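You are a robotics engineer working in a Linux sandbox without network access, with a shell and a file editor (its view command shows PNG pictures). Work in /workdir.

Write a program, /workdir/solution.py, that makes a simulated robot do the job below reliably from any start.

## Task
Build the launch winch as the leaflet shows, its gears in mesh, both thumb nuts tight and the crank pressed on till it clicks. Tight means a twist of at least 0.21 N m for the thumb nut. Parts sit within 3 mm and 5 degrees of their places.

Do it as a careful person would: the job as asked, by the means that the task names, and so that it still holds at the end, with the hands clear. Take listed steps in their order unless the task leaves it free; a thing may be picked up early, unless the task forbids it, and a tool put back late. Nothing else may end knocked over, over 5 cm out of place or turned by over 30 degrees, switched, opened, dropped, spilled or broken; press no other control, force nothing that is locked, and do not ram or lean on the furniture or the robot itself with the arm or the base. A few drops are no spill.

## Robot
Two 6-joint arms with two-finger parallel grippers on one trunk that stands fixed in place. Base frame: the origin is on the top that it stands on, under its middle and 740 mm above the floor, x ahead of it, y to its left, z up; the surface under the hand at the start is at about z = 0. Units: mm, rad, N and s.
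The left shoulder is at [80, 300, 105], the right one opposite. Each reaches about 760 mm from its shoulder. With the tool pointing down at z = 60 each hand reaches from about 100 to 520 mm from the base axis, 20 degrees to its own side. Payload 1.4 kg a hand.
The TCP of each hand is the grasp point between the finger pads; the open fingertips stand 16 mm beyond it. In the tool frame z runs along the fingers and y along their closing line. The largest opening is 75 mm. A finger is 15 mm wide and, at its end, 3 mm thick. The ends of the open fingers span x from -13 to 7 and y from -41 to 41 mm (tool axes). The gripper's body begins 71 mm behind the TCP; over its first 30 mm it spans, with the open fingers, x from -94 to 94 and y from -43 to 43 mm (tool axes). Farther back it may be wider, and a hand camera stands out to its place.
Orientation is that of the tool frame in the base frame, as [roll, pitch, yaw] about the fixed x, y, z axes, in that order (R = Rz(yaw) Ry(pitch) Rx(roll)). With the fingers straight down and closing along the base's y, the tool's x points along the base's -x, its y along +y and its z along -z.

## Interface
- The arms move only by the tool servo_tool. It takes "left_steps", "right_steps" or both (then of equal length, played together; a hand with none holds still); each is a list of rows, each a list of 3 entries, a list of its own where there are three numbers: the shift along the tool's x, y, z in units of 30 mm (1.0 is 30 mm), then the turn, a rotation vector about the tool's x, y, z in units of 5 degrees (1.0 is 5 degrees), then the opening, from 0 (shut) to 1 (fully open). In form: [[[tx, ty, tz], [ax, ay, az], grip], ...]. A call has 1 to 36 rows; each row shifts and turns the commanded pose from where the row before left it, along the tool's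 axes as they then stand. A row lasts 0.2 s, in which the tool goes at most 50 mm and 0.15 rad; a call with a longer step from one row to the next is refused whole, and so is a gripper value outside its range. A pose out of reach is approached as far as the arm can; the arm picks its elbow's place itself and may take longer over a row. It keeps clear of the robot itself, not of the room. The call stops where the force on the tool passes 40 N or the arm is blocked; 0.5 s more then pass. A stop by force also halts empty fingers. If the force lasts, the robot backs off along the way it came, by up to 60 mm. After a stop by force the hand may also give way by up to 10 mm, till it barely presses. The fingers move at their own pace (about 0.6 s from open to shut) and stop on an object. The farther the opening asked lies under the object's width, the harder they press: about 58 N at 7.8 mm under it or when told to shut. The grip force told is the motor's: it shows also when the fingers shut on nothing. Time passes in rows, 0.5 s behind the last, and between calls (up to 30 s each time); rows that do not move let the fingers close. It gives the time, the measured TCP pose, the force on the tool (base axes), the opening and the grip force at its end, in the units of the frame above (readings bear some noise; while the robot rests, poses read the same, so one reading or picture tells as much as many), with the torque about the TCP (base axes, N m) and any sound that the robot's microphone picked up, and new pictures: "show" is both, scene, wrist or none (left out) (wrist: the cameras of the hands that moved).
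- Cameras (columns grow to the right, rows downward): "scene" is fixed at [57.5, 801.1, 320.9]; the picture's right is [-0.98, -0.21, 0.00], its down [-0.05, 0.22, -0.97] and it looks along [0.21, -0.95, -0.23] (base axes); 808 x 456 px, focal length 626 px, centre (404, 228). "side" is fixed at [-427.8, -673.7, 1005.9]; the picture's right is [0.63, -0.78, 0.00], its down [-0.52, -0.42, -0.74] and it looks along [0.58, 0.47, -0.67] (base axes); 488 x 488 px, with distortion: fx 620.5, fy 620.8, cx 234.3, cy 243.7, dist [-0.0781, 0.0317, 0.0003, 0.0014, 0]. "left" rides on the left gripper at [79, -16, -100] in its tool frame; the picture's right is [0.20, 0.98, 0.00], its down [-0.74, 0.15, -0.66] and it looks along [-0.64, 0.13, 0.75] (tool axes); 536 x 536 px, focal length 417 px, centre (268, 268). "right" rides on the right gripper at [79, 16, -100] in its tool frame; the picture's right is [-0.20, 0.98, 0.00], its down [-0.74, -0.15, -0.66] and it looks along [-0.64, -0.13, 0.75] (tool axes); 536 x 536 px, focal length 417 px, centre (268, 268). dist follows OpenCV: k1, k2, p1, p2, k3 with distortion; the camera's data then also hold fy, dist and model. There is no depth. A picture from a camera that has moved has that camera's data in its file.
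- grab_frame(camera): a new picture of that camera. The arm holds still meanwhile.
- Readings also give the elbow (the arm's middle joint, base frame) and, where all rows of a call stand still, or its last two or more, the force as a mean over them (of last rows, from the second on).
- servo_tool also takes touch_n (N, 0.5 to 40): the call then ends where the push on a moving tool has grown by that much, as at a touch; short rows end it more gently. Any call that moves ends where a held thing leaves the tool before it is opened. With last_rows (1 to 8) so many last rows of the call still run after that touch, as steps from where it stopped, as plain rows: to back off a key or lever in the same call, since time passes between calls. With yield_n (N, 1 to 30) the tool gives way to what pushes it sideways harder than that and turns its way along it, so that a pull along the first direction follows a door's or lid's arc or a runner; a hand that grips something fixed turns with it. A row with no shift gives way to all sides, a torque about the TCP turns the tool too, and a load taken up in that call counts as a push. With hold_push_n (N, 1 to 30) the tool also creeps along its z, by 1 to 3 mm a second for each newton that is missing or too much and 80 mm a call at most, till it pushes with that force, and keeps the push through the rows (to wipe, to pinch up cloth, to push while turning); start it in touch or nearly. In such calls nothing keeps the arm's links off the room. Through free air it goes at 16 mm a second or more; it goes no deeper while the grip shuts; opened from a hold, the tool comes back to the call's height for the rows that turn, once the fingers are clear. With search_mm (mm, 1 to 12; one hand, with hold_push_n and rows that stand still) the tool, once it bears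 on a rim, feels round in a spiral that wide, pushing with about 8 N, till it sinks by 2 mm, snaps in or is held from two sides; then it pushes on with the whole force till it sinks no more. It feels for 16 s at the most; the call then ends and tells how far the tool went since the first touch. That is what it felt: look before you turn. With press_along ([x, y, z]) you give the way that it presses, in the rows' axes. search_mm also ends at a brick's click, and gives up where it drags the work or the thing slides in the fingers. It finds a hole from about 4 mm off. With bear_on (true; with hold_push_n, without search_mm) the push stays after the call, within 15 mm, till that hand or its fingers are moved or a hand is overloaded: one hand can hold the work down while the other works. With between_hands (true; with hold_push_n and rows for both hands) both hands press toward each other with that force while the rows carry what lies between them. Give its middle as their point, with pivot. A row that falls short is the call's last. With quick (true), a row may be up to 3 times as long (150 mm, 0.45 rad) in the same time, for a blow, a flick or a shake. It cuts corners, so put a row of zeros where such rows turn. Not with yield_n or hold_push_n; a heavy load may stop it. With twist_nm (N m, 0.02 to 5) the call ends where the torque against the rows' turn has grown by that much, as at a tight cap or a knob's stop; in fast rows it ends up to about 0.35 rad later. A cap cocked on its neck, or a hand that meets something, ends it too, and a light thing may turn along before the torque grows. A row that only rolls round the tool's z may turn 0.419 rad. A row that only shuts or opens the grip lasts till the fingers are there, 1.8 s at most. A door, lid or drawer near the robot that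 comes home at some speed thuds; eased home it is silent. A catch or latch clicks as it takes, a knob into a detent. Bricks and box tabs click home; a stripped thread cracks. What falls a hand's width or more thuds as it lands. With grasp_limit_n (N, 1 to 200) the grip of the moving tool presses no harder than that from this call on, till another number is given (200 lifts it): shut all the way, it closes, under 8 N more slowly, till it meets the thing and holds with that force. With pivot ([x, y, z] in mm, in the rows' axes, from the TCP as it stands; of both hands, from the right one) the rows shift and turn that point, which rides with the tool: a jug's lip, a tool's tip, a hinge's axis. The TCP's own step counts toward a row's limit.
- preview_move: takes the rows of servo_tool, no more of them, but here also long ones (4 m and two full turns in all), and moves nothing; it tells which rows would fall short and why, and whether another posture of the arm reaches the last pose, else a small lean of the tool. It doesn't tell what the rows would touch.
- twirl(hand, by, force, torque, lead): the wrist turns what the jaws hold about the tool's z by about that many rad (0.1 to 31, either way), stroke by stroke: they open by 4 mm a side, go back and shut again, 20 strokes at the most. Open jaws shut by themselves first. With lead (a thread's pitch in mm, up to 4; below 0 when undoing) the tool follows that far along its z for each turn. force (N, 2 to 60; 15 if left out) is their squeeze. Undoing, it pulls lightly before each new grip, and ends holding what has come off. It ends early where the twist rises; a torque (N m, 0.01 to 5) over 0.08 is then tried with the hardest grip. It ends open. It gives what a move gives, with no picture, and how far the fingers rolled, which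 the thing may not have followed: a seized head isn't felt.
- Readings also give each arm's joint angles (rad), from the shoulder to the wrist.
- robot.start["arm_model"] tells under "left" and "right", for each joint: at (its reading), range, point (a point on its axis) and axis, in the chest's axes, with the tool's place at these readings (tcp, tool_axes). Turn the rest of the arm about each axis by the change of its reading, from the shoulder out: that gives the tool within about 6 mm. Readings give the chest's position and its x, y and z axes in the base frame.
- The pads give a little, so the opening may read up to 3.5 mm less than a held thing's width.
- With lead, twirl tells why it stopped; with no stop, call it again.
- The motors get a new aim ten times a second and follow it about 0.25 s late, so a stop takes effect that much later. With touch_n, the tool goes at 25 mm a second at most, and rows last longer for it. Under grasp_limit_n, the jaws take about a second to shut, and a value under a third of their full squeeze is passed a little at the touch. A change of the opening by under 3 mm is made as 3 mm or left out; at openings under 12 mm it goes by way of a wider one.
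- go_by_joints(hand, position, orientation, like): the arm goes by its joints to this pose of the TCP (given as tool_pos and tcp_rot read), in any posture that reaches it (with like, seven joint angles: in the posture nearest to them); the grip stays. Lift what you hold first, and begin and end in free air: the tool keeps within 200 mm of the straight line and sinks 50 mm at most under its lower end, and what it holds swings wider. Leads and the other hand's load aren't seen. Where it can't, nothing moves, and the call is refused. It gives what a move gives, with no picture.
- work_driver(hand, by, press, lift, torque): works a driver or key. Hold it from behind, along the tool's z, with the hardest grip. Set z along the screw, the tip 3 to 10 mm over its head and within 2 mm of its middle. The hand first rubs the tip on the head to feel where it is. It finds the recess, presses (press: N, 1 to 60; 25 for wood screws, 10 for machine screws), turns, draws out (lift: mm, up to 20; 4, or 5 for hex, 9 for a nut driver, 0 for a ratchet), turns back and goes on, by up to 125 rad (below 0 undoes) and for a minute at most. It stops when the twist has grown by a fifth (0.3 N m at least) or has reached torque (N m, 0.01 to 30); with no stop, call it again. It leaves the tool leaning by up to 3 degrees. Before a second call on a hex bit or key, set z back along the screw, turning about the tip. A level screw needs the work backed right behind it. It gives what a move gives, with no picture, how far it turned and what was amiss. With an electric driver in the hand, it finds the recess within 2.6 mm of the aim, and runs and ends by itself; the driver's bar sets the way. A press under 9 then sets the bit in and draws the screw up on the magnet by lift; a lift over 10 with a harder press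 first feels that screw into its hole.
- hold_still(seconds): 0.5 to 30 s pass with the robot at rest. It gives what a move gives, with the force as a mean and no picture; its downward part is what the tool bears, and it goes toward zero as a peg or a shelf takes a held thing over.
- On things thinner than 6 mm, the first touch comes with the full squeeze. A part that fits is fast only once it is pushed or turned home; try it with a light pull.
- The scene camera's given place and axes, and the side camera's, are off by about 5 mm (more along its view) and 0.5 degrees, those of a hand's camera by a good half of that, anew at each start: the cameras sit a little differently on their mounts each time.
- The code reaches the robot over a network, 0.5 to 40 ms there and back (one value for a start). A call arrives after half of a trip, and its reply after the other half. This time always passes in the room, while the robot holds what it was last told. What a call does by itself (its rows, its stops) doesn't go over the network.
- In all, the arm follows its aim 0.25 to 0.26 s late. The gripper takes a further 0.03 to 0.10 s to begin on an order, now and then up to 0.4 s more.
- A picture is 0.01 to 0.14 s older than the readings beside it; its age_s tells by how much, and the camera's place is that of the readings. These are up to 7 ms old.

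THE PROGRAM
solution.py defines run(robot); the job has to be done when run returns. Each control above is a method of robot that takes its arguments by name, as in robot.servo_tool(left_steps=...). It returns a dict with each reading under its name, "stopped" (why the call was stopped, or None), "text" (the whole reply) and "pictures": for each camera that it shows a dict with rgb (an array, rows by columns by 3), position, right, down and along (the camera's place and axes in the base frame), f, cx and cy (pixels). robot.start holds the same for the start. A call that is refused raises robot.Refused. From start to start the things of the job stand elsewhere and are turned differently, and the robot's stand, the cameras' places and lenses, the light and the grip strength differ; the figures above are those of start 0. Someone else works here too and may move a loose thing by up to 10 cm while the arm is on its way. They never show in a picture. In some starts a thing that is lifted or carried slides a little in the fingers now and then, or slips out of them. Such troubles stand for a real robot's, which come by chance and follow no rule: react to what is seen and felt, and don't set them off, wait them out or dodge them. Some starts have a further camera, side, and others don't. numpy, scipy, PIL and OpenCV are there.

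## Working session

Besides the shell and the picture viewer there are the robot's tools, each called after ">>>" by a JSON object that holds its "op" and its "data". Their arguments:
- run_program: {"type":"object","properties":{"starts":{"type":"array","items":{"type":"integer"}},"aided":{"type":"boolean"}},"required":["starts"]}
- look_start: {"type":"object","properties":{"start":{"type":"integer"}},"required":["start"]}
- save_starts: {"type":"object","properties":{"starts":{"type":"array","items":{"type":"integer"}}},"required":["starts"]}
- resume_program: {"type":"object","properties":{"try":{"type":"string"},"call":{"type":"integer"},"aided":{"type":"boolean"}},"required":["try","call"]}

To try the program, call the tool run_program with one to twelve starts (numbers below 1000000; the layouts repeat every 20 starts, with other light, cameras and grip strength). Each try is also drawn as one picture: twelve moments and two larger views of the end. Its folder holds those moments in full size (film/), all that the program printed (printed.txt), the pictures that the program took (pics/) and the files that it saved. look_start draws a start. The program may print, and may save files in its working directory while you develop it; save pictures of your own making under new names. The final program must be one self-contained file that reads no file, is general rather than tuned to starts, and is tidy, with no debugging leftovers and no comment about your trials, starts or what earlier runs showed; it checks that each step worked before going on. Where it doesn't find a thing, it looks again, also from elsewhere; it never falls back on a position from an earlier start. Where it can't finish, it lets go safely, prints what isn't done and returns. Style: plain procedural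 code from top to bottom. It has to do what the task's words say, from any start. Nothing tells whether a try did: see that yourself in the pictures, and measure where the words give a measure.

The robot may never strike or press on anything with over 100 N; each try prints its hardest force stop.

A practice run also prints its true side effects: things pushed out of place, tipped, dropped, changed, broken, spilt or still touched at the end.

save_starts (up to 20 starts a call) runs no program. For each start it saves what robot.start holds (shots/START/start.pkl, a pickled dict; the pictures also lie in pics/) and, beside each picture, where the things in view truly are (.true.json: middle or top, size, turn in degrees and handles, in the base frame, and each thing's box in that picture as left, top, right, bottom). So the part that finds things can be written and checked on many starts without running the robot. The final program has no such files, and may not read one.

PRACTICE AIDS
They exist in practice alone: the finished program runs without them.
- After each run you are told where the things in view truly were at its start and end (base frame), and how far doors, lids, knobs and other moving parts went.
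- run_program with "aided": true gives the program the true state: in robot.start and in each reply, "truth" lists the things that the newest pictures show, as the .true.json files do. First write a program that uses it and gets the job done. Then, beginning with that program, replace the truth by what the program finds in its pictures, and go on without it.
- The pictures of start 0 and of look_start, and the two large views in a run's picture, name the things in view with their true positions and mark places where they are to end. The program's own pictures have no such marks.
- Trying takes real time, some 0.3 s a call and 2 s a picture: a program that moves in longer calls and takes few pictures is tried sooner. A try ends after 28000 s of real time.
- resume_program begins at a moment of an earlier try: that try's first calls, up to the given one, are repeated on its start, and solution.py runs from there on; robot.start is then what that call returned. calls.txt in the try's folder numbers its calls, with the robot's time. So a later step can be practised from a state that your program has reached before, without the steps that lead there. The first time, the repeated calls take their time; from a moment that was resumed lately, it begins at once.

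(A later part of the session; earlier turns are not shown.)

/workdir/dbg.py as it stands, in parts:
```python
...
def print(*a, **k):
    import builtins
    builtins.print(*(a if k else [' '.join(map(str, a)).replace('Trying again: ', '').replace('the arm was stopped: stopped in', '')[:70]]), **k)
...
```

```bash
cd /workdir && grep -n "DROP" runs/027_start111/trace.txt | tail -3; n=$(grep "DROP bridge" runs/027_start111/trace.txt | head -1 | sed 's/#\([0-9]*\).*/\1/'); ./tf 027_start111 $n 400 | grep -v "look\|None$" | cut -c1-150 | head -120
```

```text
666:#493   ! bring the arm was stopped: DROP bridge
667:#493   ! set_in the arm was stopped: DROP bridge
668:#493   ! do_step the arm was stopped: DROP bridge
#470 DROP bridge [119.3 -1.4 45.0 | 0.5 0.1 yaw -0.1] row 2 of 2
#470   ! bring the arm was stopped: DROP bridge
#470   ! put_down the arm was stopped: DROP bridge
#476 MARK recovered clock 864
#479 locate bridge 0.94 d289 [117.8 -4.5 18.5 | 0.0 -0.0 yaw 0.0]
#479 plan bridge [117.8 -4.5 18.5 | 0.0 -0.0 yaw 0.0] left cost 3.2 lean 16
#483 plan bridge [118.1 -6.3 18.7 | -0.0 -0.0 yaw -0.3] left cost 2.2 lean 16
#492 MARK pick_up clock 894
#492 route high [ 65. 130. 130. 131. 131. 131.]
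#493 DROP bridge [-0.3 -0.7 123.7 | 0.3 -0.1 yaw -0.1] row 6 of 9
#493   ! bring the arm was stopped: DROP bridge
#494 MARK recovered clock 900
#520 locate bridge 0.67 d385 [76.4 -9.5 15.5 | 0.0 0.1 yaw 177.5]
#528 locate bridge 0.62 d311 [77.2 -8.2 17.0 | 0.1 0.0 yaw 176.6]
#536 locate bridge 0.83 d319 [75.3 -51.2 16.3 | 0.1 0.0 yaw 176.5]
#540 locate bridge 0.80 d319 [74.7 -56.9 16.4 | 0.1 0.0 yaw -3.8]
#544 locate bridge 0.65 d314 [77.1 -8.4 17.1 | 0.1 0.1 yaw 176.5]
#583 locate bridge 0.80 d223 [73.1 -9.5 15.9 | 0.0 -0.0 yaw 178.5]
#583 plan bridge [73.1 -9.5 15.9 | 0.0 -0.0 yaw 178.5] right cost 8.5 lean -20
#583 plan bridge [73.1 -9.5 15.9 | 0.0 -0.0 yaw 178.5] left cost 10.2 lean -20
#583 relay ('right', '8.5', '[123.0 92.8 124.7 | -0.0 84.0 yaw 0.0]')
#587 plan bridge [67.6 -9.0 16.5 | -0.0 -0.0 yaw -179.1] right cost 8.9 lean -36
#589 plan bridge [68.2 -9.0 16.3 | -0.0 -0.0 yaw -179.4] right cost 8.4 lean -28
#597   ! pick_up the arm was stopped: stopped in row 4 (right hand): the held thing left the tool; the commanded pose is now the measured one
#603 MARK recovered clock 1300
#614 locate bridge 0.67 d254 [79.3 -11.8 15.7 | -0.0 0.0 yaw 178.7]
#641 locate bridge 0.62 d293 [77.8 -19.5 17.4 | -0.0 0.1 yaw -1.9]
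#651 locate bridge 0.79 d335 [82.8 -11.5 15.5 | -0.1 0.1 yaw 177.0]
#683 locate bridge 0.63 d308 [76.7 -60.0 16.7 | 0.0 0.1 yaw -2.0]
#701 locate bridge 0.76 d228 [79.6 -11.8 15.4 | -0.0 0.0 yaw 178.2]
#701 plan bridge [79.6 -11.8 15.4 | -0.0 0.0 yaw 178.2] right cost 12.5 lean -12
#701 relay ('right', '12.5', '[123.0 92.8 124.7 | -0.0 84.0 yaw 0.0]')
#705 plan bridge [72.9 -10.3 16.0 | -0.3 0.3 yaw -179.3] right cost 11.6 lean -12
#715 MARK pick_up clock 1675
#715   ! route there is no free way
#715   ! bring there is no free way
#715   ! put_down there is no free way
#720 route low [138.  77.  77.  58.]
#722 MARK bring clock 1685
#728 MARK put_down clock 1695
#728 MARK recovered clock 1695
#728 locate bridge 0.89 d165 [121.4 -0.9 25.3 | -0.1 0.3 yaw -180.0]
#728 plan bridge [121.4 -0.9 25.3 | -0.1 0.3 yaw -180.0] right cost 8.4 lean -44
#728 plan bridge [121.4 -0.9 25.3 | -0.1 0.3 yaw -180.0] left cost 7.8 lean -28
#728 relay ('left', '7.8', '[123.0 -92.8 125.4 | 0.0 -84.0 yaw -0.0]')
#732 plan bridge [122.6 -2.4 26.0 | -0.0 -0.2 yaw -180.0] left cost 7.5 lean -28
#742 MARK pick_up clock 1722
#742   ! route there is no free way
#742   ! bring there is no free way
#742   ! put_down there is no free way
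#747 route low [139.  75.  75.  55.]
#749 MARK bring clock 1733
#755 MARK put_down clock 1743
#755 MARK recovered clock 1743
#755 locate bridge 0.91 d189 [120.5 -2.6 25.1 | -0.1 -0.0 yaw 179.3]
#755 plan bridge [120.5 -2.6 25.1 | -0.1 -0.0 yaw 179.3] right cost 8.1 lean -44
#755 plan bridge [120.5 -2.6 25.1 | -0.1 -0.0 yaw 179.3] left cost 11.3 lean -28
#755 relay ('right', '8.1', '[123.0 92.8 124.7 | -0.0 84.0 yaw -0.0]')
#759 plan bridge [119.0 0.1 25.7 | 0.0 0.0 yaw 179.6] right cost 7.1 lean -44
#764   ! pick_up the fingers met something over the part
#770 MARK recovered clock 1777
#770 locate bridge 0.80 d213 [119.0 0.1 25.7 | 0.0 0.0 yaw 179.6]
#770 plan bridge [119.0 0.1 25.7 | 0.0 0.0 yaw 179.6] right cost 11.1 lean -36
#770 plan bridge [119.0 0.1 25.7 | 0.0 0.0 yaw 179.6] left cost 11.6 lean -20
#770 relay ('right', '11.1', '[123.0 92.8 124.7 | -0.0 84.0 yaw -0.0]')
#773 plan bridge [118.5 0.2 26.1 | -0.2 0.2 yaw 179.7] right cost 10.4 lean -36
#782 MARK pick_up clock 1798
#782   ! route there is no free way
#782   ! bring there is no free way
#782   ! put_down there is no free way
#787 route low [138.  50.  50.  50.]
#789 MARK bring clock 1808
#795 MARK put_down clock 1818
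#795 MARK recovered clock 1818
```

```bash
cd /workdir && ./tf 027_start110 143 60 | cut -c1-210; export OMP_NUM_THREADS=1; python3 vw.py 027_start110 52,121,125,127,134,142 0
```

```text
#144 look r pic 53 reg tool [-105.3 84.8 139.2 | 0.1 0.2 yaw -65.4]
#146 look r pic 54 reg tool [-119.0 14.3 209.5 | 3.0 13.8 yaw 156.5]
#148 look r pic 55 reg tool [92.3 -240.1 206.2 | 14.1 0.3 yaw 108.5]
#152 look l pic 56 reg tool [-86.9 -83.5 139.2 | 2.9 -19.2 yaw 64.0]
#152 locate axle 0.63 d275 [-138.9 -138.1 5.2 | -89.9 0.1 yaw 179.9]
#152 plan axle [-138.9 -138.1 5.2 | -89.9 0.1 yaw 179.9] right cost 30.5 lean -34
#154 look l pic 57 NOREG tool [-170.4 -102.0 59.6 | 0.6 -31.4 yaw 88.4]
#154 locate axle 0.73 d181 [-144.9 -138.1 5.2 | -89.9 0.1 yaw 179.9]
#154 plan axle [-144.9 -138.1 5.2 | -89.9 0.1 yaw 179.9] right cost 30.1 lean -34
#154 plan axle [-144.9 -138.1 5.2 | -89.9 0.1 yaw 179.9] right cost 9.5 lean -2
#154 plan axle [-144.9 -138.1 5.2 | -89.9 0.1 yaw 179.9] None
#154 plan axle [-144.9 -138.1 5.2 | -89.9 0.1 yaw 179.9] right cost 9.7 lean 6
#154 plan axle [-144.9 -138.1 5.2 | -89.9 0.1 yaw 179.9] None
#154 relay ('right', '41.2', '[61.0 -257.3 13.3 | 85.5 -4.5 yaw 175.6]')
#158   ! pick_up the arm was stopped: stopped in row 3 (right hand): the force on the tool passed its limit at 55 N (the readings are from after the s
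#158 MARK recovered clock 379
#158 locate axle 0.73 d181 [-144.9 -138.1 5.2 | -89.9 0.1 yaw 179.9]
#158 plan axle [-144.9 -138.1 5.2 | -89.9 0.1 yaw 179.9] right cost 33.1 lean -34
#158 plan axle [-144.9 -138.1 5.2 | -89.9 0.1 yaw 179.9] right cost 9.8 lean -2
#158 plan axle [-144.9 -138.1 5.2 | -89.9 0.1 yaw 179.9] None
#158 plan axle [-144.9 -138.1 5.2 | -89.9 0.1 yaw 179.9] right cost 10.1 lean 6
#158 plan axle [-144.9 -138.1 5.2 | -89.9 0.1 yaw 179.9] None
#158 relay ('right', '41.6', '[61.0 -257.3 13.3 | 85.5 -4.5 yaw 175.6]')
#158   ! route there is no free way
#158   ! pick_up there is no free way
#158 MARK recovered clock 379
#158 locate axle 0.69 d256 [-219.3 -254.2 5.2 | 12.1 77.9 yaw 77.9]
#158 plan axle [-219.3 -254.2 5.2 | 12.1 77.9 yaw 77.9] None
#158 locate axle 0.73 d181 [-144.9 -138.1 5.2 | -89.9 0.1 yaw 179.9]
#158 plan axle [-144.9 -138.1 5.2 | -89.9 0.1 yaw 179.9] right cost 33.8 lean -34
#158 plan axle [-144.9 -138.1 5.2 | -89.9 0.1 yaw 179.9] right cost 9.8 lean -2
#158 plan axle [-144.9 -138.1 5.2 | -89.9 0.1 yaw 179.9] None
#158 plan axle [-144.9 -138.1 5.2 | -89.9 0.1 yaw 179.9] right cost 10.1 lean 6
#158 plan axle [-144.9 -138.1 5.2 | -89.9 0.1 yaw 179.9] None
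#158 relay ('right', '41.6', '[61.0 -257.3 13.3 | 85.5 -4.5 yaw 175.6]')
#159   ! pick_up the arm was stopped: stopped in row 3 (right hand): the force on the tool passed its limit at 50 N (the readings are from after the s
#159 MARK recovered clock 409
#160   ! route there is no free way
#160   ! locate there is no free way
#160 MARK recovered clock 411
#160   ! route there is no free way
#160   ! locate there is no free way
#160 MARK recovered clock 411
#160   ! route there is no free way
#160   ! locate there is no free way
#160 MARK recovered clock 411
52 True [('bridge', np.float64(0.97), '[123.0 0.0 18.5 | 0.1 0.0 yaw 0.0]'), ('drum', np.float64(0.85), '[63.7 -170.9 7.5 | -0.0 0.0 yaw -1.9]'), ('crank', np.float64(0.6), '[93.3 109.2 14.8 | -33.9 -0.2 yaw -179.6]'), ('axle', np.float32(0.62), '[118.9 59.6 30.4 | -62.3 27.7 yaw 152.3]')]
121 True [('bridge', np.float64(0.93), '[123.5 -0.4 18.5 | -0.0 -0.0 yaw -0.1]'), ('short spacer', np.float64(0.93), '[-63.0 -212.0 8.1 | -0.0 -0.0 yaw -0.3]')]
125 False [('bridge', np.float64(0.86), '[121.4 2.0 15.5 | 0.1 0.6 yaw 0.4]'), ('crank', np.float64(0.84), '[72.7 144.5 19.7 | -50.4 -39.5 yaw -50.9]'), ('axle', np.float32(0.65), '[47.7 29.4 31.7 | -8.2 81.8 yaw 98.2]')]
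127 True [('bridge', np.float64(0.86), '[122.8 0.8 17.8 | -0.0 0.0 yaw 0.4]'), ('crank', np.float64(0.7), '[74.2 144.0 21.3 | -49.5 -40.4 yaw -49.2]')]
134 True [('bridge', np.float64(0.86), '[122.8 0.8 17.8 | -0.0 0.0 yaw 0.4]'), ('crank', np.float64(0.85), '[75.8 143.9 20.1 | -52.2 -37.7 yaw -52.6]')]
142 True [('green gear', np.float64(0.95), '[17.8 239.6 8.0 | 0.0 -0.1 yaw 5.1]'), ('nut', np.float64(0.91), '[163.9 96.1 8.7 | -0.0 -0.0 yaw -0.8]')]
```

View /workdir/v/a.png

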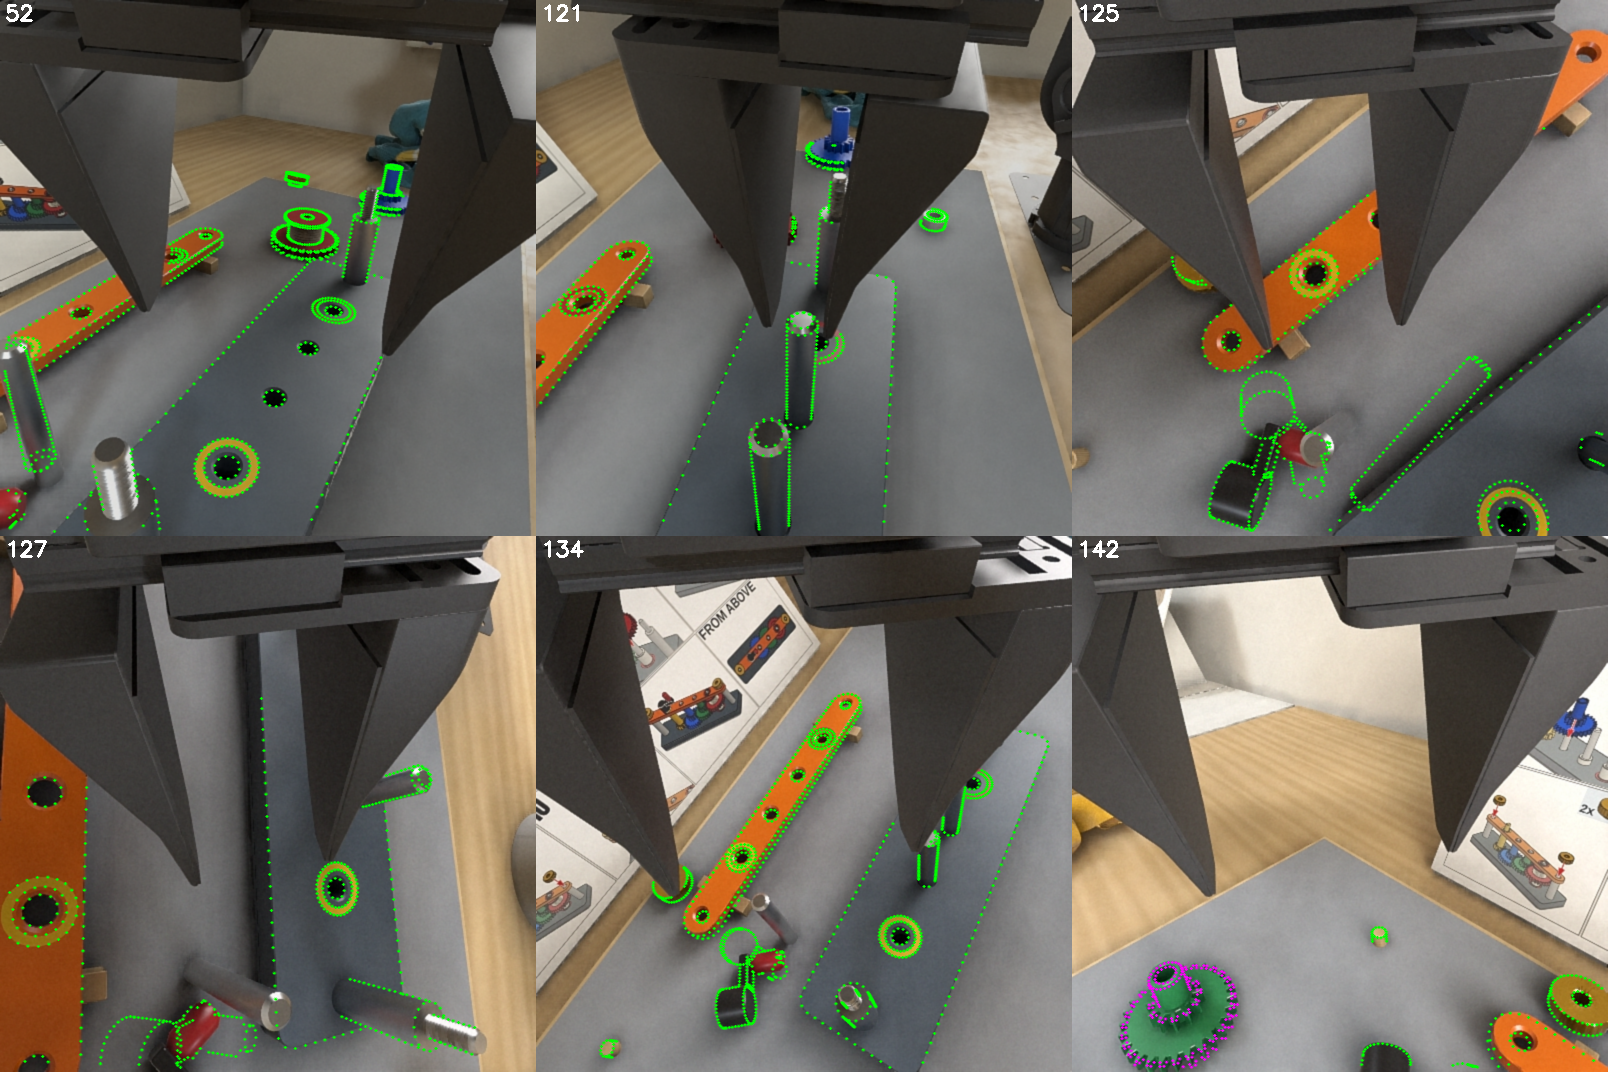

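```bash
cd /workdir && cat src/g_parts.py
```

```text
# ---------------------------------------------------------------- finding the parts

# The parts that a blob of each colour may belong to, and the blob's least and greatest area in square mm.
BLOBS = {'orange': (('bridge',), 900, 9000), 'blue': (('blue gear',), 400, 4500),
         'green': (('green gear',), 400, 4500), 'red': (('drum', 'crank'), 50, 4500),
         'yellow': (('nut', 'pinion'), 150, 2600), 'white': (('short spacer', 'tall spacer'), 50, 750)}
COLOUR = {kind: colour for colour, (kinds, _, _) in BLOBS.items() for kind in kinds}
# The tilts, in degrees, at which a part may lie other than upright.
TILTS = {'pinion': (98,), 'short spacer': (90, 30), 'tall spacer': (90, 30), 'bridge': (90, 180),
         'blue gear': (15, 121, 180), 'green gear': (15, 128, 180), 'drum': (15, 120, 180), 'nut': (18, 48, 90, 180)}
# The crank's pitch and roll on either side, upright and nosed over; and on its back.
CRANK_RESTS = (((12, 92), (12, -92), (0, 0), (33.5, 0)), ((-40, 180),))
SURE, FAIR, LIKELY = 0.82, 0.72, 0.58
# The share of a part's edges that are black on black.
FAINT = {'crank': 0.12}
NEAR = 240.0


def balance_white(view):
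    """Takes the mat's colour in a registered picture as this camera's grey."""
    spots = carry(board_pose(), at_height(grid(1, 0.04) * (BOARD_HALF - 12) + BOARD_MIDDLE, BOARD_TOP))
    pixels = project(view, view.camera, spots)
    pixels = pixels[in_sight(view, pixels) & (distance_to('frame', board_pose(), spots) > 25)]
    if len(pixels) > 80:
        view.arm.grey = np.median(np.log(sample(view.rgb, pixels[None])[0] + 8), axis=0)


def paints(view):
    """Which pixels have each of the parts' colours."""
    red, green, blue = np.moveaxis(np.float32(np.log(view.rgb + 8) - view.arm.grey), 2, 0)
    warm, lime = red - green, green - blue
    light = cv2.morphologyEx(blue, cv2.MORPH_TOPHAT, np.ones((33, 33), np.uint8))
    masks = dict(blue=(warm < -0.3) & (lime < -0.35), green=(warm < -0.35) & (lime > 0.18),
                 red=(warm > 0.65) & (lime < 0.4), orange=(warm > 0.45) & (lime > 0.55),
                 yellow=(warm < 0.5) & (warm > -0.1) & (lime > 0.68),
                 white=(light > 0.25) & (blue > 0) & (np.abs(warm) < 0.13) & (np.abs(lime) < 0.2),
                 grey=(np.abs(warm) < 0.25) & (np.abs(lime) < 0.3),
                 black=(green < -0.7) & (np.abs(warm) < 0.3) & (np.abs(lime) < 0.35))
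    return {colour: mask & ~view.mask for colour, mask in masks.items()}


def paint_hull(mask, view, T, corners, low, high):
    """Paints an upright prism with these corners into a mask, if it is in front of the camera."""
    points = carry(T, np.vstack([at_height(corners, low), at_height(corners, high)]))
    if carry(inverse(view.camera), points)[:, 2].min() > 10:
        fill(mask, hull(project(view, view.camera, points)))


def silhouette(view, kind, T):
    mask = np.zeros(view.size, np.uint8)
    for p in solids(kind):
        paint_hull(mask, view, T, outline(p)[::2], p.low, p.high)
    return mask > 0


def grown(mask, by):
    return cv2.dilate(np.uint8(mask), np.ones((2 * by + 1, 2 * by + 1), np.uint8)) > 0


def covered_by(view, things):
    return np.any([view.mask] + [grown(silhouette(view, kind, T), 2) for kind, T in things if kind != 'frame'], axis=0)


def robot_mask(view):
    """Where the trunk, the arms' feet and the other arm are in a picture."""
    balls = [(*point, 60) for point in np.linspace((0, 0, 10), (-150, 0, 450), 12)]
    for arm in world.arms.values():
        tool, links, _ = chain(arm, joints_now(arm))
        corners = [links[0] * [1, 1, 0], *links[1:3 if arm is view.arm else None]]
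        balls += [(*point, 48) for a, b in zip(corners, corners[1:]) for point in np.linspace(a, b, 8)]
        if arm is not view.arm:
            balls += [(*carry(tool, ball[:3]), ball[3] + 12) for ball in moving_balls(arm, opening_of(arm))[::3]]
    mask = np.zeros(view.size, np.uint8)
    for *point, radius in balls:
        depth = carry(inverse(view.camera), point)[2]
        if depth > 1.5 * radius:
            cv2.circle(mask, np.int32(project(view, view.camera, point)).tolist(), int(radius * view.focal / depth), 1, -1)
    return mask > 0


def colour_match(view, kind, T, hidden):
    """The share of a part that has its colour, less the share of its surroundings that has it."""
    if kind not in COLOUR:
        return 1.0
    shape, paint = silhouette(view, kind, T), view.paints[COLOUR[kind]]
    halo = grown(shape, 5) & ~grown(shape, 2)
    if kind == 'crank':
        paint = paint | view.paints['black'] & shape
    inside, outside = ((paint & area & ~hidden).sum() / max((area & ~hidden).sum(), 20) for area in (shape, halo))
    if COLOUR[kind] == 'white':
        points = carry(T, skin(kind))
        top = 0.8 * points[points[:, 2] > points[:, 2].max() - 3] + 0.2 * carry(T, middle_of(kind))
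        top[:, 2] += 0.1 * np.ptp(points[:, 2])
        inside = sample(np.float32(paint), project(view, view.camera, top)[None]).mean()
    if kind == 'bridge':
        inside -= wrong_rings(view, T, hidden)
    return inside - 2 * outside


def wrong_rings(view, T, hidden):
    """How ill the colours round the bridge's holes suit a pose: the top has a yellow ring and a red one, the underside none."""
    top = carry(inverse(T), view.camera[:3, 3])[2] > 4
    places = HOLES[0], HOLES[3], HOLES[0] - 20, HOLES[3] + 20
    rings = project(view, view.camera, [carry(T, at_height(outline(ring(9.4, 0, (0, y))), 8 * top)) for y in places])
    shown = in_sight(view, rings) & (sample(np.float32(hidden), rings) < 0.5)
    orange, yellow = (sample(np.float32(view.paints[colour]), rings) * shown for colour in ('orange', 'yellow'))
    if top:
        return 0.6 * orange[0].mean() + yellow[1].mean()
    return 1.5 * ((shown - orange)[:2] * orange[2:]).mean(1).max() + 2 * yellow.mean(1).max() + 0.6 * (shown[:2].mean(1).max() < 0.5)


def middle_of(kind):
    return np.array([0, 0, max(p.high for p in solids(kind)) / 2])


def place_of(part):
    return carry(part.pose, middle_of(part.kind))


def is_level(T):
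    return abs(T[2, 2]) > np.cos(4 * DEG)


def bearers(things):
    """The broad solids that stand level and so may bear a part, each with its pose."""
    return [(p, T) for kind, T in [('mat', board_pose()), *things] if T[2, 2] > np.cos(4 * DEG)
            for p in solids(kind) if p.radius + p.half.max() > 14.5]


def landings(view, kind, T, others):
    """The poses along the line of sight at which a part rests on the table or on top of something, the highest first."""
    ray, points = unit(carry(T, middle_of(kind)) - view.camera[:3, 3]), carry(T, skin(kind))
    fall, broad = max(-ray[2], 0.05), bearers(others)
    slides = [(points[:, 2].min() - board_pose()[2, 3] - 0.4) / fall]
    for p, at in broad:
        ways = (points[:, 2] - at[2, 3] - p.high - 0.6) / fall
        meets = (side_distance(p, carry(inverse(at), points + ways[:, None] * ray)) < 1.5) & (ways < slides[0])
        if meets.any():
            slides.append(ways[meets].min())
    slides = np.sort(slides)
    free = np.diff(slides, prepend=-np.inf) > 4
    for p, at in broad:
        local = carry(inverse(at), points + slides[:, None, None] * ray)
        free &= ~((side_distance(p, local) < -2) & (local[..., 2] > p.low - 1) & (local[..., 2] < p.high - 2)).any(1)
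    return [shifted(T, slide * ray) for slide in (slides[free] if free.any() else slides[:1])]


def laid(view, kind, T, others):
    """The nearest pose along the line of sight at which a part rests on something."""
    return min(landings(view, kind, T, others), key=lambda landing: abs(landing[2, 3] - T[2, 3]))


def rests(kind, lot):
    """The ways in which a part may lie: lot 0 has the usual ones, lot 1 the rarer, lot 2 chance ones, as if it leant on something."""
    step = 15 if kind in ('crank', 'bridge', 'pinion') else 30
    headings = [spin(Z, yaw) for yaw in np.arange(0, 360, step) * DEG]
    if lot == 2 and kind == 'bridge':
        return [turn @ pose(turn=tilt) for turn in headings for tilt in world.chance.normal(0, (0.15, 0.4, 0), (30, 3))]
    if lot == 2:
        return [pose(turn=turn) for turn in Rotation.random(1500 if kind == 'crank' else 400, world.chance).as_rotvec()]
    if kind == 'crank':
        return [turn @ spin(Y, pitch * DEG) @ spin(X, roll * DEG) for turn in headings for pitch, roll in CRANK_RESTS[lot]]
    level = headings if kind == 'bridge' else headings[:1]
    return [turn @ spin(Y, tilt * DEG) for tilt in TILTS[kind] for turn in (headings if tilt < 180 else level)] if lot else level


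def footprint(view, mask):
    """A mask's middle on the ground, and a complex number whose angle is twice its heading and whose size tells how slim it is."""
    spots = on_level(view, np.argwhere(mask[::2, ::2])[:, ::-1] * 2, 20)
    middle = spots.mean(0)
    around = (spots - middle) @ [1, 1j, 0]
    return middle, (around ** 2).sum() / (np.abs(around) ** 2 + 1e-9).sum()


def guesses_at(view, kind, turns, blob, others, hidden):
    """A part in the likeliest of these orientations, resting where its colour covers a blob."""
    pixel, (middle, slimness), starts, guesses = np.argwhere(blob).mean(0)[::-1], footprint(view, blob), [], []
    all_painted = kind != 'crank' and COLOUR[kind] != 'white'
    for turn in turns:
        anchor = np.array([KNOB, 0, 29]) if kind == 'crank' else middle_of(kind) * (1 if all_painted or not is_level(turn) else 1.8)
        spot = on_level(view, pixel, BOARD_TOP + carry(turn, anchor)[2] - carry(turn, skin(kind))[:, 2].min())
        starts += landings(view, kind, pose(spot) @ turn @ pose(-anchor), others)
    for T in starts:
        overlap = colour_match(view, kind, T, hidden) if kind == 'crank' else 0.0
        for _ in range(3 * all_painted):
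            shape = silhouette(view, kind, T) & ~hidden
            overlap = (shape & blob).sum() / (shape | blob).sum()
            if overlap < 0.15:
                break
            at, slim = footprint(view, shape)
            swing = np.angle(slimness / slim) / 2 * (abs(slimness) > 0.7 and (kind == 'bridge' or not is_level(T)))
            T = laid(view, kind, shifted(turned_about(T, at, np.clip(swing, -0.1, 0.1) * Z), middle - at), others)
        guesses.append((overlap, T))
    guesses.sort(key=lambda guess: -guess[0])
    poses = [T for _, T in guesses[:6 if all_painted else 20 if kind == 'crank' else None]]
    if kind == 'bridge' and poses:
        return [poses[0] @ spin(Z, turn) @ pose(along * Y) for turn in (0, np.pi) for along in range(-100, 101, 5)]
    return poses


def in_own_axes(T, spread):
    """The covariance, in a pose's own axes, for shifts and turns of this spread along the base's."""
    R = np.kron(np.eye(2), T[:3, :3])
    return R.T @ np.diag(np.square(spread)) @ R


def teeth_of(kind):
    return [p.teeth for p in SHAPES[kind] if p.teeth]


def matched(view, kind, poses, others, reach):
    """These poses, each shifted to where its edges show best; the best first."""
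    trials = []
    for T in poses:
        points, ways = visible_edges(view, view.camera, kind, T, others)
        if len(points) > 12:
            score, moved = best_shift(view, inverse(view.camera) @ T, points, ways, reach, max(1.0, reach / 6))
            trials.append((score, shifted(T, carry(view.camera @ moved, middle_of(kind)) - carry(T, middle_of(kind)))))
    return [T for _, T in sorted(trials, key=lambda trial: -trial[0])]


def fit_part(view, kind, T, doubt, others, centre=None):
    """Fits a part's edges, trying each way that its teeth may stand. Gives its pose and the share of edges found."""
    def sights(at):
        return [(view, view.camera, *visible_edges(view, view.camera, kind, at, others))]

    teeth = teeth_of(kind)
    rounds = [np.arange(-2, 3) / 5 / teeth[0], np.arange(-3, 4) / 28][:len(teeth)] if teeth else [np.zeros(1)]
    centre, found = T if centre is None else centre, 0.0
    for turns, reach, reaches in zip(rounds, (2, 0), ((4, 3, 2, 2), (2, 2))):
        for start in matched(view, kind, [T @ spin(Z, 2 * np.pi * turn) for turn in turns], others, reach)[:1]:
            turn = spin(Z, offset(centre, start)[5] if teeth else 0)
            R = np.kron(np.eye(2), turn[:3, :3])
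            centre, doubt = centre @ turn, R.T @ doubt @ R
            T, _, found = fit_edges(sights, start, doubt, reaches, centre)
    return T, found


def share_shown(view, kind, T, others):
    """How much of a part is in the picture and not hidden."""
    points = carry(T, skin(kind))
    shown = in_sight(view, project(view, view.camera, points))
    for other, at in others:
        shown &= ~hidden_by(other, at, view.camera[:3, 3], points + 1.5 * Z, 0.5)
    return shown.mean()


def steady(kind, T, others):
    """Whether a part's weight lies over the points where it touches something."""
    points = carry(T, skin(kind))
    gaps = np.min([points[:, 2] - ground_at(points)] + [distance_to(other, at, points) for other, at in others], axis=0)
    feet = points[gaps < max(gaps.min(), 0) + 3.5, :2]
    return cv2.pointPolygonTest(hull(feet), tuple(points[:, :2].mean(0)), True) > -5


def mottling(view, T, hidden):
    """How sharply the tone changes across a nut's top: that is plain, unless the nut lies collar up."""
    pixels = project(view, view.camera, [carry(T, at_height(outline(ring(radius, 0)), 13.6)) for radius in range(6, 12)])
    shown = (in_sight(view, pixels) & (sample(np.float32(hidden), pixels) < 0.5)).all(0)
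    steps = np.abs(np.diff(np.log(sample(view.rgb, pixels).sum(2) + 24), axis=0)).max(0)
    return steps[shown].sum() / max(shown.sum(), 20)


def oddness(view, kind, T, others, hidden):
    """What speaks against a fitted part: a wrong colour or face, little of it in sight, no support, something in its place."""
    lying = laid(view, kind, T, others)
    core = 0.7 * carry(T, skin(kind)) + 0.3 * carry(T, middle_of(kind))
    built = [('frame', board_pose())] + [(part.kind, part.pose) for part in world.parts if part.fixed]
    return (0.8 * max(0.65 - colour_match(view, kind, T, hidden), 0)
            + 0.7 * max((0.3 if kind == 'bridge' else 0.6) - share_shown(view, kind, T, others), 0)
            + 0.02 * min(abs(T[2, 3] - lying[2, 3]), 6) + 0.04 * (T[2, 2] < np.cos(4 * DEG)) + 0.12 * (not steady(kind, lying, others))
            + 0.3 * any(distance_to(other, at, core).min() < -3 for other, at in built)
            + (np.clip(2 * mottling(view, T, hidden) - 0.38, 0, 0.35) if kind == 'nut' and T[2, 2] > 0.8 else 0))


def fit_lying(view, kind, poses, others, hidden, reach):
    """The best of these guesses for a part on the ground, fitted: its merit, kind and pose."""
    fits, (height, lean) = [(0.0, kind, None)], (1.5, 0.3 * DEG) if view.registered else (3.5, 1.0 * DEG)
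    for T in matched(view, kind, poses, others, reach)[:3]:
        for rank, tilt in enumerate((lean,) if is_level(T) else (2 * DEG, 8 * DEG, 8 * DEG)):
            lying = laid(view, kind, aligned(T, np.sign(T[2, 2]) * Z) if is_level(T) else T, others)
< truncated 39 characters >ind, lying, in_own_axes(lying, (4, 4, height, tilt, tilt, 8 * DEG)), others)
            if found > 0.4:
                fits.append((found + FAINT.get(kind, 0) - oddness(view, kind, T, others, hidden) - 0.015 * rank, kind, T))
    return max(fits, key=lambda fit: fit[0])


def fit_blob(view, kinds, blob, others, hidden):
    """The part that best explains a blob of colour: its merit, kind and pose."""
    pixel = np.argwhere(blob).mean(0)[::-1]
    distance = np.linalg.norm(on_level(view, pixel, 20) - view.camera[:3, 3])
    known = [part for part in world.parts + [new_part('bridge', board_pose() @ pose(BRIDGE_REST))]
             if not part.fixed and (silhouette(view, part.kind, part.pose) & blob).any()]
    cut = (grown(blob, 2) & view.mask).any() or blob[[0, -1]].any() or blob[:, [0, -1]].any()
    thorough = 'bridge' in world.astray if kinds[0] == 'bridge' else not cut or distance < NEAR
    fits = []
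    for lot in (None, 0, 1, 2)[:2 + thorough + (distance < NEAR and not world.astray.isdisjoint(kinds))]:
        for kind in kinds:
            poses = ([part.pose for part in known if part.kind == kind] if lot is None
                     else guesses_at(view, kind, rests(kind, lot), blob, others, hidden))
            fits.append(fit_lying(view, kind, poses, others, hidden, 6 * view.focal / distance))
        best = max(fits, key=lambda fit: fit[0])
        mistakable = lot is None and COLOUR[kinds[0]] == 'white' or not lot and best[1] == 'nut' and 'nut' in world.astray
        if best[0] > (FAIR if lot == 1 else SURE if thorough or best[1] == 'bridge' else LIKELY) and not mistakable:
            break
    return best


def within_bounds(view, spot, distance, margin):
    """Whether a spot is near enough to the camera, and not on the leaflet or beyond the board's surroundings."""
    return np.linalg.norm(spot - view.camera[:3, 3]) < distance and room_in_bounds(pose(spot)[None], np.zeros((1, 4)))[0] > margin


def blobs_of(view, colour, least, most, taken):
    """The blobs of a colour that are of this size, near enough, and not explained yet."""
    paint = cv2.morphologyEx(np.uint8(view.paints[colour]), cv2.MORPH_CLOSE, np.ones((3, 3), np.uint8))
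    count, labels, stats, pixels = cv2.connectedComponentsWithStats(paint)
    for label in np.argsort(-stats[1:, cv2.CC_STAT_AREA]) + 1:
        spot = on_level(view, pixels[label], 20)
        away, size = spot - view.camera[:3, 3], stats[label, cv2.CC_STAT_AREA]
        area = size * ((away @ view.camera[:3, 2]) / view.focal) ** 2 * (unit(away) @ view.camera[:3, 2])
        if size > 40 and least < area < most and within_bounds(view, spot, 450, -12) and taken[labels == label].mean() < 0.6:
            yield labels == label, area


def new_part(kind, T, merit=LIKELY, view=0, distance=500.0):
    """A loose part, with how well, in which picture and from how far it was seen."""
    return SimpleNamespace(kind=kind, pose=T, fixed=False, step=None, merit=merit, view=view, distance=distance)


def note_part(view, merit, kind, T):
    """Enters a find in the list of parts, unless it was seen better before."""
    find = new_part(kind, T, merit, view.number, np.linalg.norm(carry(T, middle_of(kind)) - view.camera[:3, 3]))
    same = [part for part in world.parts if not part.fixed and COLOUR.get(part.kind) == COLOUR.get(kind)
            and np.linalg.norm(place_of(part) - place_of(find)) < (60 if kind == 'bridge' else 18)]
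    if not same:
        world.parts.append(find)
    elif find.distance < NEAR or find.merit - find.distance / 1000 > same[0].merit - same[0].distance / 1000:
        vars(same[0]).update(vars(find))
    else:
        same[0].view = view.number


def loose_parts(kind):
    return [part for part in world.parts if part.kind == kind and not part.fixed]


def forget(part):
    world.parts = [other for other in world.parts if other is not part]


def gone_astray(kind, spot):
    """Notes that a part may now lie anyhow, somewhere near this spot."""
    world.astray.add(kind)
    world.missed = spot


def plainly_shown(view, part):
    """Whether a part's place is in the picture, near, and not hidden."""
    share = share_shown(view, part.kind, part.pose, things_in(view, but=part))
    return share > (0.4 if part.kind == 'bridge' else 0.8) and np.linalg.norm(place_of(part) - view.camera[:3, 3]) < 330


def see_parts(view):
    """Brings the list of loose parts up to date with a picture."""
    taken = robot_mask(view)
    for colour, (kinds, least, most) in BLOBS.items():
        loose = [part for part in world.parts if not part.fixed and part.kind in kinds]
        others = [(kind, T) for kind, T in things_in(view) if not any(T is part.pose for part in loose)]
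        hidden = covered_by(view, others) | frame_marks(view)
        explained = taken | hidden
        for blob, area in blobs_of(view, colour, least, most, explained):
            fitting = [kind for kind in kinds if colour != 'red' or (kind == 'drum') == (area > 450)]
            merit, kind, T = fit_blob(view, fitting, blob, others, hidden)
            if merit > LIKELY:
                note_part(view, merit, kind, T)
                explained |= grown(silhouette(view, kind, T), 3)
            else:
                view.puzzles.append((fitting, on_level(view, np.argwhere(blob).mean(0)[::-1], 20)))
        for part in loose:
            if part.view != view.number and plainly_shown(view, part):
                nearer = np.linalg.norm(place_of(part) - view.camera[:3, 3]) < part.distance
                if colour_match(view, part.kind, part.pose, hidden) < 0.15 or nearer and part.merit < 0.7:
                    forget(part)
    if 'crank' in world.astray and not loose_parts('crank'):
        view.puzzles += [(['crank'], on_level(view, np.argwhere(blob).mean(0)[::-1], 20))
                         for blob, _ in blobs_of(view, 'black', 300, 1100, taken | covered_by(view, things_in(view)) | frame_marks(view))]


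def frame_marks(view):
    """Where the frame's rings, posts and label are in a picture."""
    mask = np.zeros(view.size, np.uint8)
    marks = [prism(15, PLATE_TOP, PLATE_TOP, (0, y)) for y in HOLES[::3]] + [prism(9, PLATE_TOP, STUD_TOP, (0, y)) for y in POSTS]
    for p in marks + [prism(0.5, BOARD_TOP + 3, PLATE_TOP - 2, (-36, 0), (0, 55))]:
        paint_hull(mask, view, board_pose(), outline(p), p.low, p.high)
    return mask > 0


def stands_at(view, kind, T, others, play=0.6):
    """Fits a part that should stand at this pose, held at its foot. Gives its pose and its merit."""
    T, found = fit_part(view, kind, T, np.diag(np.r_[play, play, 1.5, 2 * DEG, 2 * DEG, 8 * DEG] ** 2), others)
    return T, found + FAINT.get(kind, 0) - 0.25 * np.clip(0.5 - colour_match(view, kind, T, covered_by(view, others)), 0, 0.5)


def check_place(view, part):
    """Whether a fitted part shows in its place; if so, its pose is updated."""
    T, merit = stands_at(view, part.kind, part.pose, things_in(view, but=part))
    good = merit > 0.55 and abs(T[2, 3] - part.pose[2, 3]) < (4.0 if part.kind in ('nut', 'crank') else 2.5)
    if good:
        part.pose, part.merit = T, merit
    return good


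def see_axles(view):
    """Checks the holes of the rack for axles."""
    for at in RACK:
        T = board_pose() @ pose((*at, BOARD_TOP))
        there = [part for part in loose_parts('axle') if np.linalg.norm(place_of(part) - carry(T, middle_of('axle'))) < 8]
        part = there[0] if there else new_part('axle', T)
        distance = np.linalg.norm(place_of(part) - view.camera[:3, 3])
        others = things_in(view, but=part)
        shown, every = visible_edges(view, view.camera, 'axle', T, others)[0], edges_of('axle', T, view.camera[:3, 3])[0]
        if distance < 300 and len(shown) > 0.4 * len(every):
            T, merit = stands_at(view, 'axle', T, others, 0.6 if view.registered else 2.0)
            if merit > 0.7:
                note_part(view, merit, 'axle', T)
            elif merit < 0.4 and view.registered:
                forget(part)


def in_rack(part):
    return is_level(part.pose) and min(np.linalg.norm(carry(inverse(board_pose()), place_of(part))[:2] - RACK, axis=1)) < 8


def grey_bars(view, free):
    """Where bars of an axle's size, streaked lengthwise, show on the ground: middles and headings, the clearest first."""
    middle = on_level(view, view.centre, 20)
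    pixels = project(view, view.camera, middle + at_height(grid(250, 1), 0).reshape(501, 501, 3))
    free = sample(np.float32(free), pixels) * in_sight(view, pixels)
    level, finds = np.dstack([sample(view.tones.mean(2), pixels), free]), []
    for yaw in np.arange(0, 180, 6):
        turn = cv2.getRotationMatrix2D((250, 250), float(yaw), 1)
        tones, free = cv2.split(cv2.warpAffine(level, turn, (501, 501)))
        free = cv2.erode(free, np.ones((3, 9)))
        across, along = (np.abs(cv2.blur(np.gradient(tones, axis=axis), (9, 1))) for axis in (0, 1))
        streaks = np.clip((across - 2 * along - 0.03) / 0.15, 0, 1) * free
        inner, outer = (cv2.blur(streaks, size) / np.maximum(cv2.blur(free, size), 0.6) for size in ((64, 11), (96, 27)))
        score = inner - 0.9 * outer
        for row, column in np.argwhere((score == cv2.dilate(score, np.ones((21, 41)))) & (score > 0.2)):
            x, y = cv2.invertAffineTransform(turn) @ (column, row, 1) - 250
            finds.append((score[row, column], middle + (x, y, 0), yaw * DEG))
    bars = []
    for _, spot, yaw in sorted(finds, key=lambda find: -find[0]):
        if all(np.linalg.norm(spot - other) > 25 for other, _ in bars) and within_bounds(view, spot, 380, 10):
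            bars.append((spot, yaw))
    return bars


def board_lines(view):
    """Where the sides of the frame's plate, of the rack and of the board are in a picture."""
    mask, eye = np.zeros(view.size, np.uint8), carry(inverse(board_pose()), view.camera[:3, 3])
    for p in (PLATE, RACK_BAR, BOARD, BORDER):
        corners = outline(p)
        for a, b in zip(corners, np.roll(corners, -1, 0)):
            facing = np.cross(np.r_[b - a, 0], Z)[:2] @ (eye[:2] - a) > 0
            stops = np.linspace(a, b, 2 + int(np.linalg.norm(b - a) / 40))
            for ends in zip(stops, stops[1:]):
                paint_hull(mask, view, board_pose(), ends, p.low if facing else p.high, p.high)
    return grown(mask, 3)


def rod_scores(view, middle, axis, across, hidden):
    """For shifts along and across an axle, how much its length is streaked alike, and what is beside and past it not."""
    pixels = project(view, view.camera, middle + np.arange(-80, 81, 2)[:, None, None] * axis + np.arange(-21, 22)[:, None] * across)
    shown = np.float32(cv2.erode(np.uint8(in_sight(view, pixels) & (sample(np.float32(hidden), pixels) < 0.5)), np.ones((1, 3))))
    slopes = np.gradient(sample(view.tones, pixels), axis=1) * shown[..., None]

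    def stretch(values, first, last):
        return values[np.arange(25, 56) + np.arange(first, last + 1)[:, None]].mean(0)

    def band(values, width=13):
        return cv2.blur(np.float32(values), (width, 1))[:, 13:-13] * width + 1e-6

    def likeness(first, last, if_hidden):
        like = (stretch(slopes, first, last) * body).sum(2) + if_hidden * power * (1 - stretch(shown, first, last))
        return np.clip(np.abs(band(like)) / band(power), 0, 1)

    share = stretch(shown, -15, 15) + 1e-3
    body = stretch(slopes, -15, 15) / share[..., None]
    power = (body ** 2).sum(2)
    ends = likeness(-16, -12, 0.7) - likeness(-24, -19, 0.3), likeness(12, 16, 0.7) - likeness(19, 24, 0.3)
    alike = band(power) / band(stretch(slopes ** 2, -15, 15).sum(2) / share)
    alone = band(power) / (band(power, 27) + 0.6)
    ridge = 1 - np.linalg.norm(band(body), axis=2) / band(np.sqrt(power))
    grey = band(stretch(sample(np.float32(view.paints['grey']), pixels), -15, 15), 7) / 7
    return (np.maximum(0.75 * np.min(ends, 0) + 0.25 * np.max(ends, 0), 0) * alike * alone
            * np.clip([ridge / 0.7, grey / 0.6, band(share) / 8, band(share) / 8], 0, 1).prod(0))


def likeliest_rod(view, T, hidden):
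    """The best score for an axle near this pose, and its pose then."""
    middle, trials = carry(T, middle_of('axle')), []
    for swing in np.arange(-12, 13, 2) * DEG:
        at = turned_about(T, middle, swing * Z)
        across = unit(np.cross(at[:3, 2], middle - view.camera[:3, 3]))
        scores = rod_scores(view, middle, at[:3, 2], across, hidden)
        i, j = np.unravel_index(scores.argmax(), scores.shape)
        trials.append((scores.max(), shifted(at, (2 * i - 30) * at[:3, 2] + (j - 8) * across)))
    return max(trials, key=lambda trial: trial[0])


def tilted_rods(view, T, others):
    """Poses in which an axle looks much as in this one, but leans on something."""
    ends, eye, poses = carry(T, [0 * Z, 70 * Z]), view.camera[:3, 3], []
    for tilt in (-24, -14, 14, 24):
        foot, head = eye + (ends - eye) * (1 + np.array([[1], [-1]]) * 35 * np.sin(tilt * DEG) / (eye[2] - ends[:, 2:]))
        at = aligned(shifted(T, (foot + head) / 2 - 35 * unit(head - foot) - ends[0]), unit(head - foot))
        poses += [rest for rest in landings(view, 'axle', at, others) if steady('axle', rest, others)]
    return poses


def see_stray_axles(view):
    """Looks for axles that lie or stand outside the rack."""
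    strays = [part for part in loose_parts('axle') if not in_rack(part)]
    others = [(kind, T) for kind, T in things_in(view) if not any(T is part.pose for part in strays)]
    hidden = covered_by(view, others) | frame_marks(view) | robot_mask(view) | board_lines(view)
    guesses = [(0.15, part.pose) for part in strays]
    for spot, yaw in grey_bars(view, view.paints['grey'] & ~hidden)[:12]:
        guesses.append((0, laid(view, 'axle', pose(spot) @ spin(Z, yaw) @ pose(-35 * X, 90 * DEG * Y), others)))
        if abs(wrapped(heading(spot - view.camera[:3, 3]) - yaw, np.pi)) < 10 * DEG:
            guesses += [(-0.1, T) for T in landings(view, 'axle', pose(spot - 35 * Z), others)]
    finds = [(bonus, *likeliest_rod(view, T, hidden)) for bonus, T in guesses]
    for bonus, score, T in sorted(finds, key=lambda find: -find[1] - min(find[0], 0)):
        shape, T = silhouette(view, 'axle', T), laid(view, 'axle', T, others)
        if score + bonus > 0.33 and within_bounds(view, carry(T, middle_of('axle')), 400, 18) and hidden[shape].mean() < 0.55:
            near = np.linalg.norm(T[:3, 3] - view.camera[:3, 3]) < NEAR + 35
            ways = [T] + (tilted_rods(view, T, others) if near and not is_level(T) else [])
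            merit, _, fitted = max((fit_lying(view, 'axle', [rest], others, hidden, 6) for rest in ways), key=lambda fit: fit[0])
            note_part(view, 0.4 + 0.6 * score, 'axle', fitted if merit > 0.55 else T)
            hidden |= grown(shape, 4)
    for part in strays:
        if part.view != view.number and plainly_shown(view, part) and np.linalg.norm(place_of(part) - view.camera[:3, 3]) < part.distance + 30:
            forget(part)
```

```bash
cd /workdir && awk -F'[# ]' '$2>=154 && $2<=160' runs/027_start110/trace.txt | grep -v "plan\|! set_in\|! do_step" | cut -c1-260; export OMP_NUM_THREADS=1; python3 vw.py 027_start110 152,154 0 >/dev/null; python3 - <<'E'
from PIL import Image
a=Image.open('/workdir/v/a.png'); import glob
b=Image.open(sorted(glob.glob('/workdir/runs/027_start110/film/*.png'))[-1]); print(a.size,b.size)
im=Image.new('RGB',(a.size[0]+b.size[0],max(a.size[1],b.size[1]))); im.paste(a,(0,0)); im.paste(b,(a.size[0],0)); im.save('/workdir/v/a.png')
E
```

```text
#154 look l pic 57 NOREG slip [-0. -0.  0.] tool [-170.4 -102.0 59.6 | 0.6 -31.4 yaw 88.4] 1.8s
#154 locate axle 0.73 d181 [-144.9 -138.1 5.2 | -89.9 0.1 yaw 179.9]
#154 relay ('right', '41.2', '[61.0 -257.3 13.3 | 85.5 -4.5 yaw 175.6]') 15.5s
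#155 follow l [-2.8 551.6 184.7 | 7.7 9.2 yaw -130.1] miss 9.2 F[-0.4 -0.6 -0.5] w74.6
#156   opening 40.0 F[-0.3  1.  -0.2] w40.0
#158   ! follow the arm was stopped: stopped in row 3 (right hand): the force on the tool passed its limit at 55 N (the readings are from after the stop); the commanded pose is now the measured one
#158   ! pick_up the arm was stopped: stopped in row 3 (right hand): the force on the tool passed its limit at 55 N (the readings are from after the stop); the commanded pose is now the measured one
#158 MARK recovered clock 379
#158 locate axle 0.73 d181 [-144.9 -138.1 5.2 | -89.9 0.1 yaw 179.9]
#158 relay ('right', '41.6', '[61.0 -257.3 13.3 | 85.5 -4.5 yaw 175.6]') 29.6s
#158   ! route there is no free way
#158   ! follow there is no free way
#158   ! pick_up there is no free way
#158 MARK recovered clock 379
#158 locate axle 0.69 d256 [-219.3 -254.2 5.2 | 12.1 77.9 yaw 77.9]
#158 locate axle 0.73 d181 [-144.9 -138.1 5.2 | -89.9 0.1 yaw 179.9]
#158 relay ('right', '41.6', '[61.0 -257.3 13.3 | 85.5 -4.5 yaw 175.6]') 18.8s
#159   ! follow the arm was stopped: stopped in row 3 (right hand): the force on the tool passed its limit at 50 N (the readings are from after the stop); the commanded pose is now the measured one
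#159   ! pick_up the arm was stopped: stopped in row 3 (right hand): the force on the tool passed its limit at 50 N (the readings are from after the stop); the commanded pose is now the measured one
#159 MARK recovered clock 409
#160   opening 75.0 F[ 0.1  1.1 -0.3] w75.0
#160   ! route there is no free way
#160   ! follow there is no free way
#160   ! locate there is no free way
#160 MARK recovered clock 411
#160   ! route there is no free way
#160   ! follow there is no free way
#160   ! locate there is no free way
#160 MARK recovered clock 411
#160   ! route there is no free way
#160   ! follow there is no free way
#160   ! locate there is no free way
#160 MARK recovered clock 411
(1072, 536) (640, 400)
```

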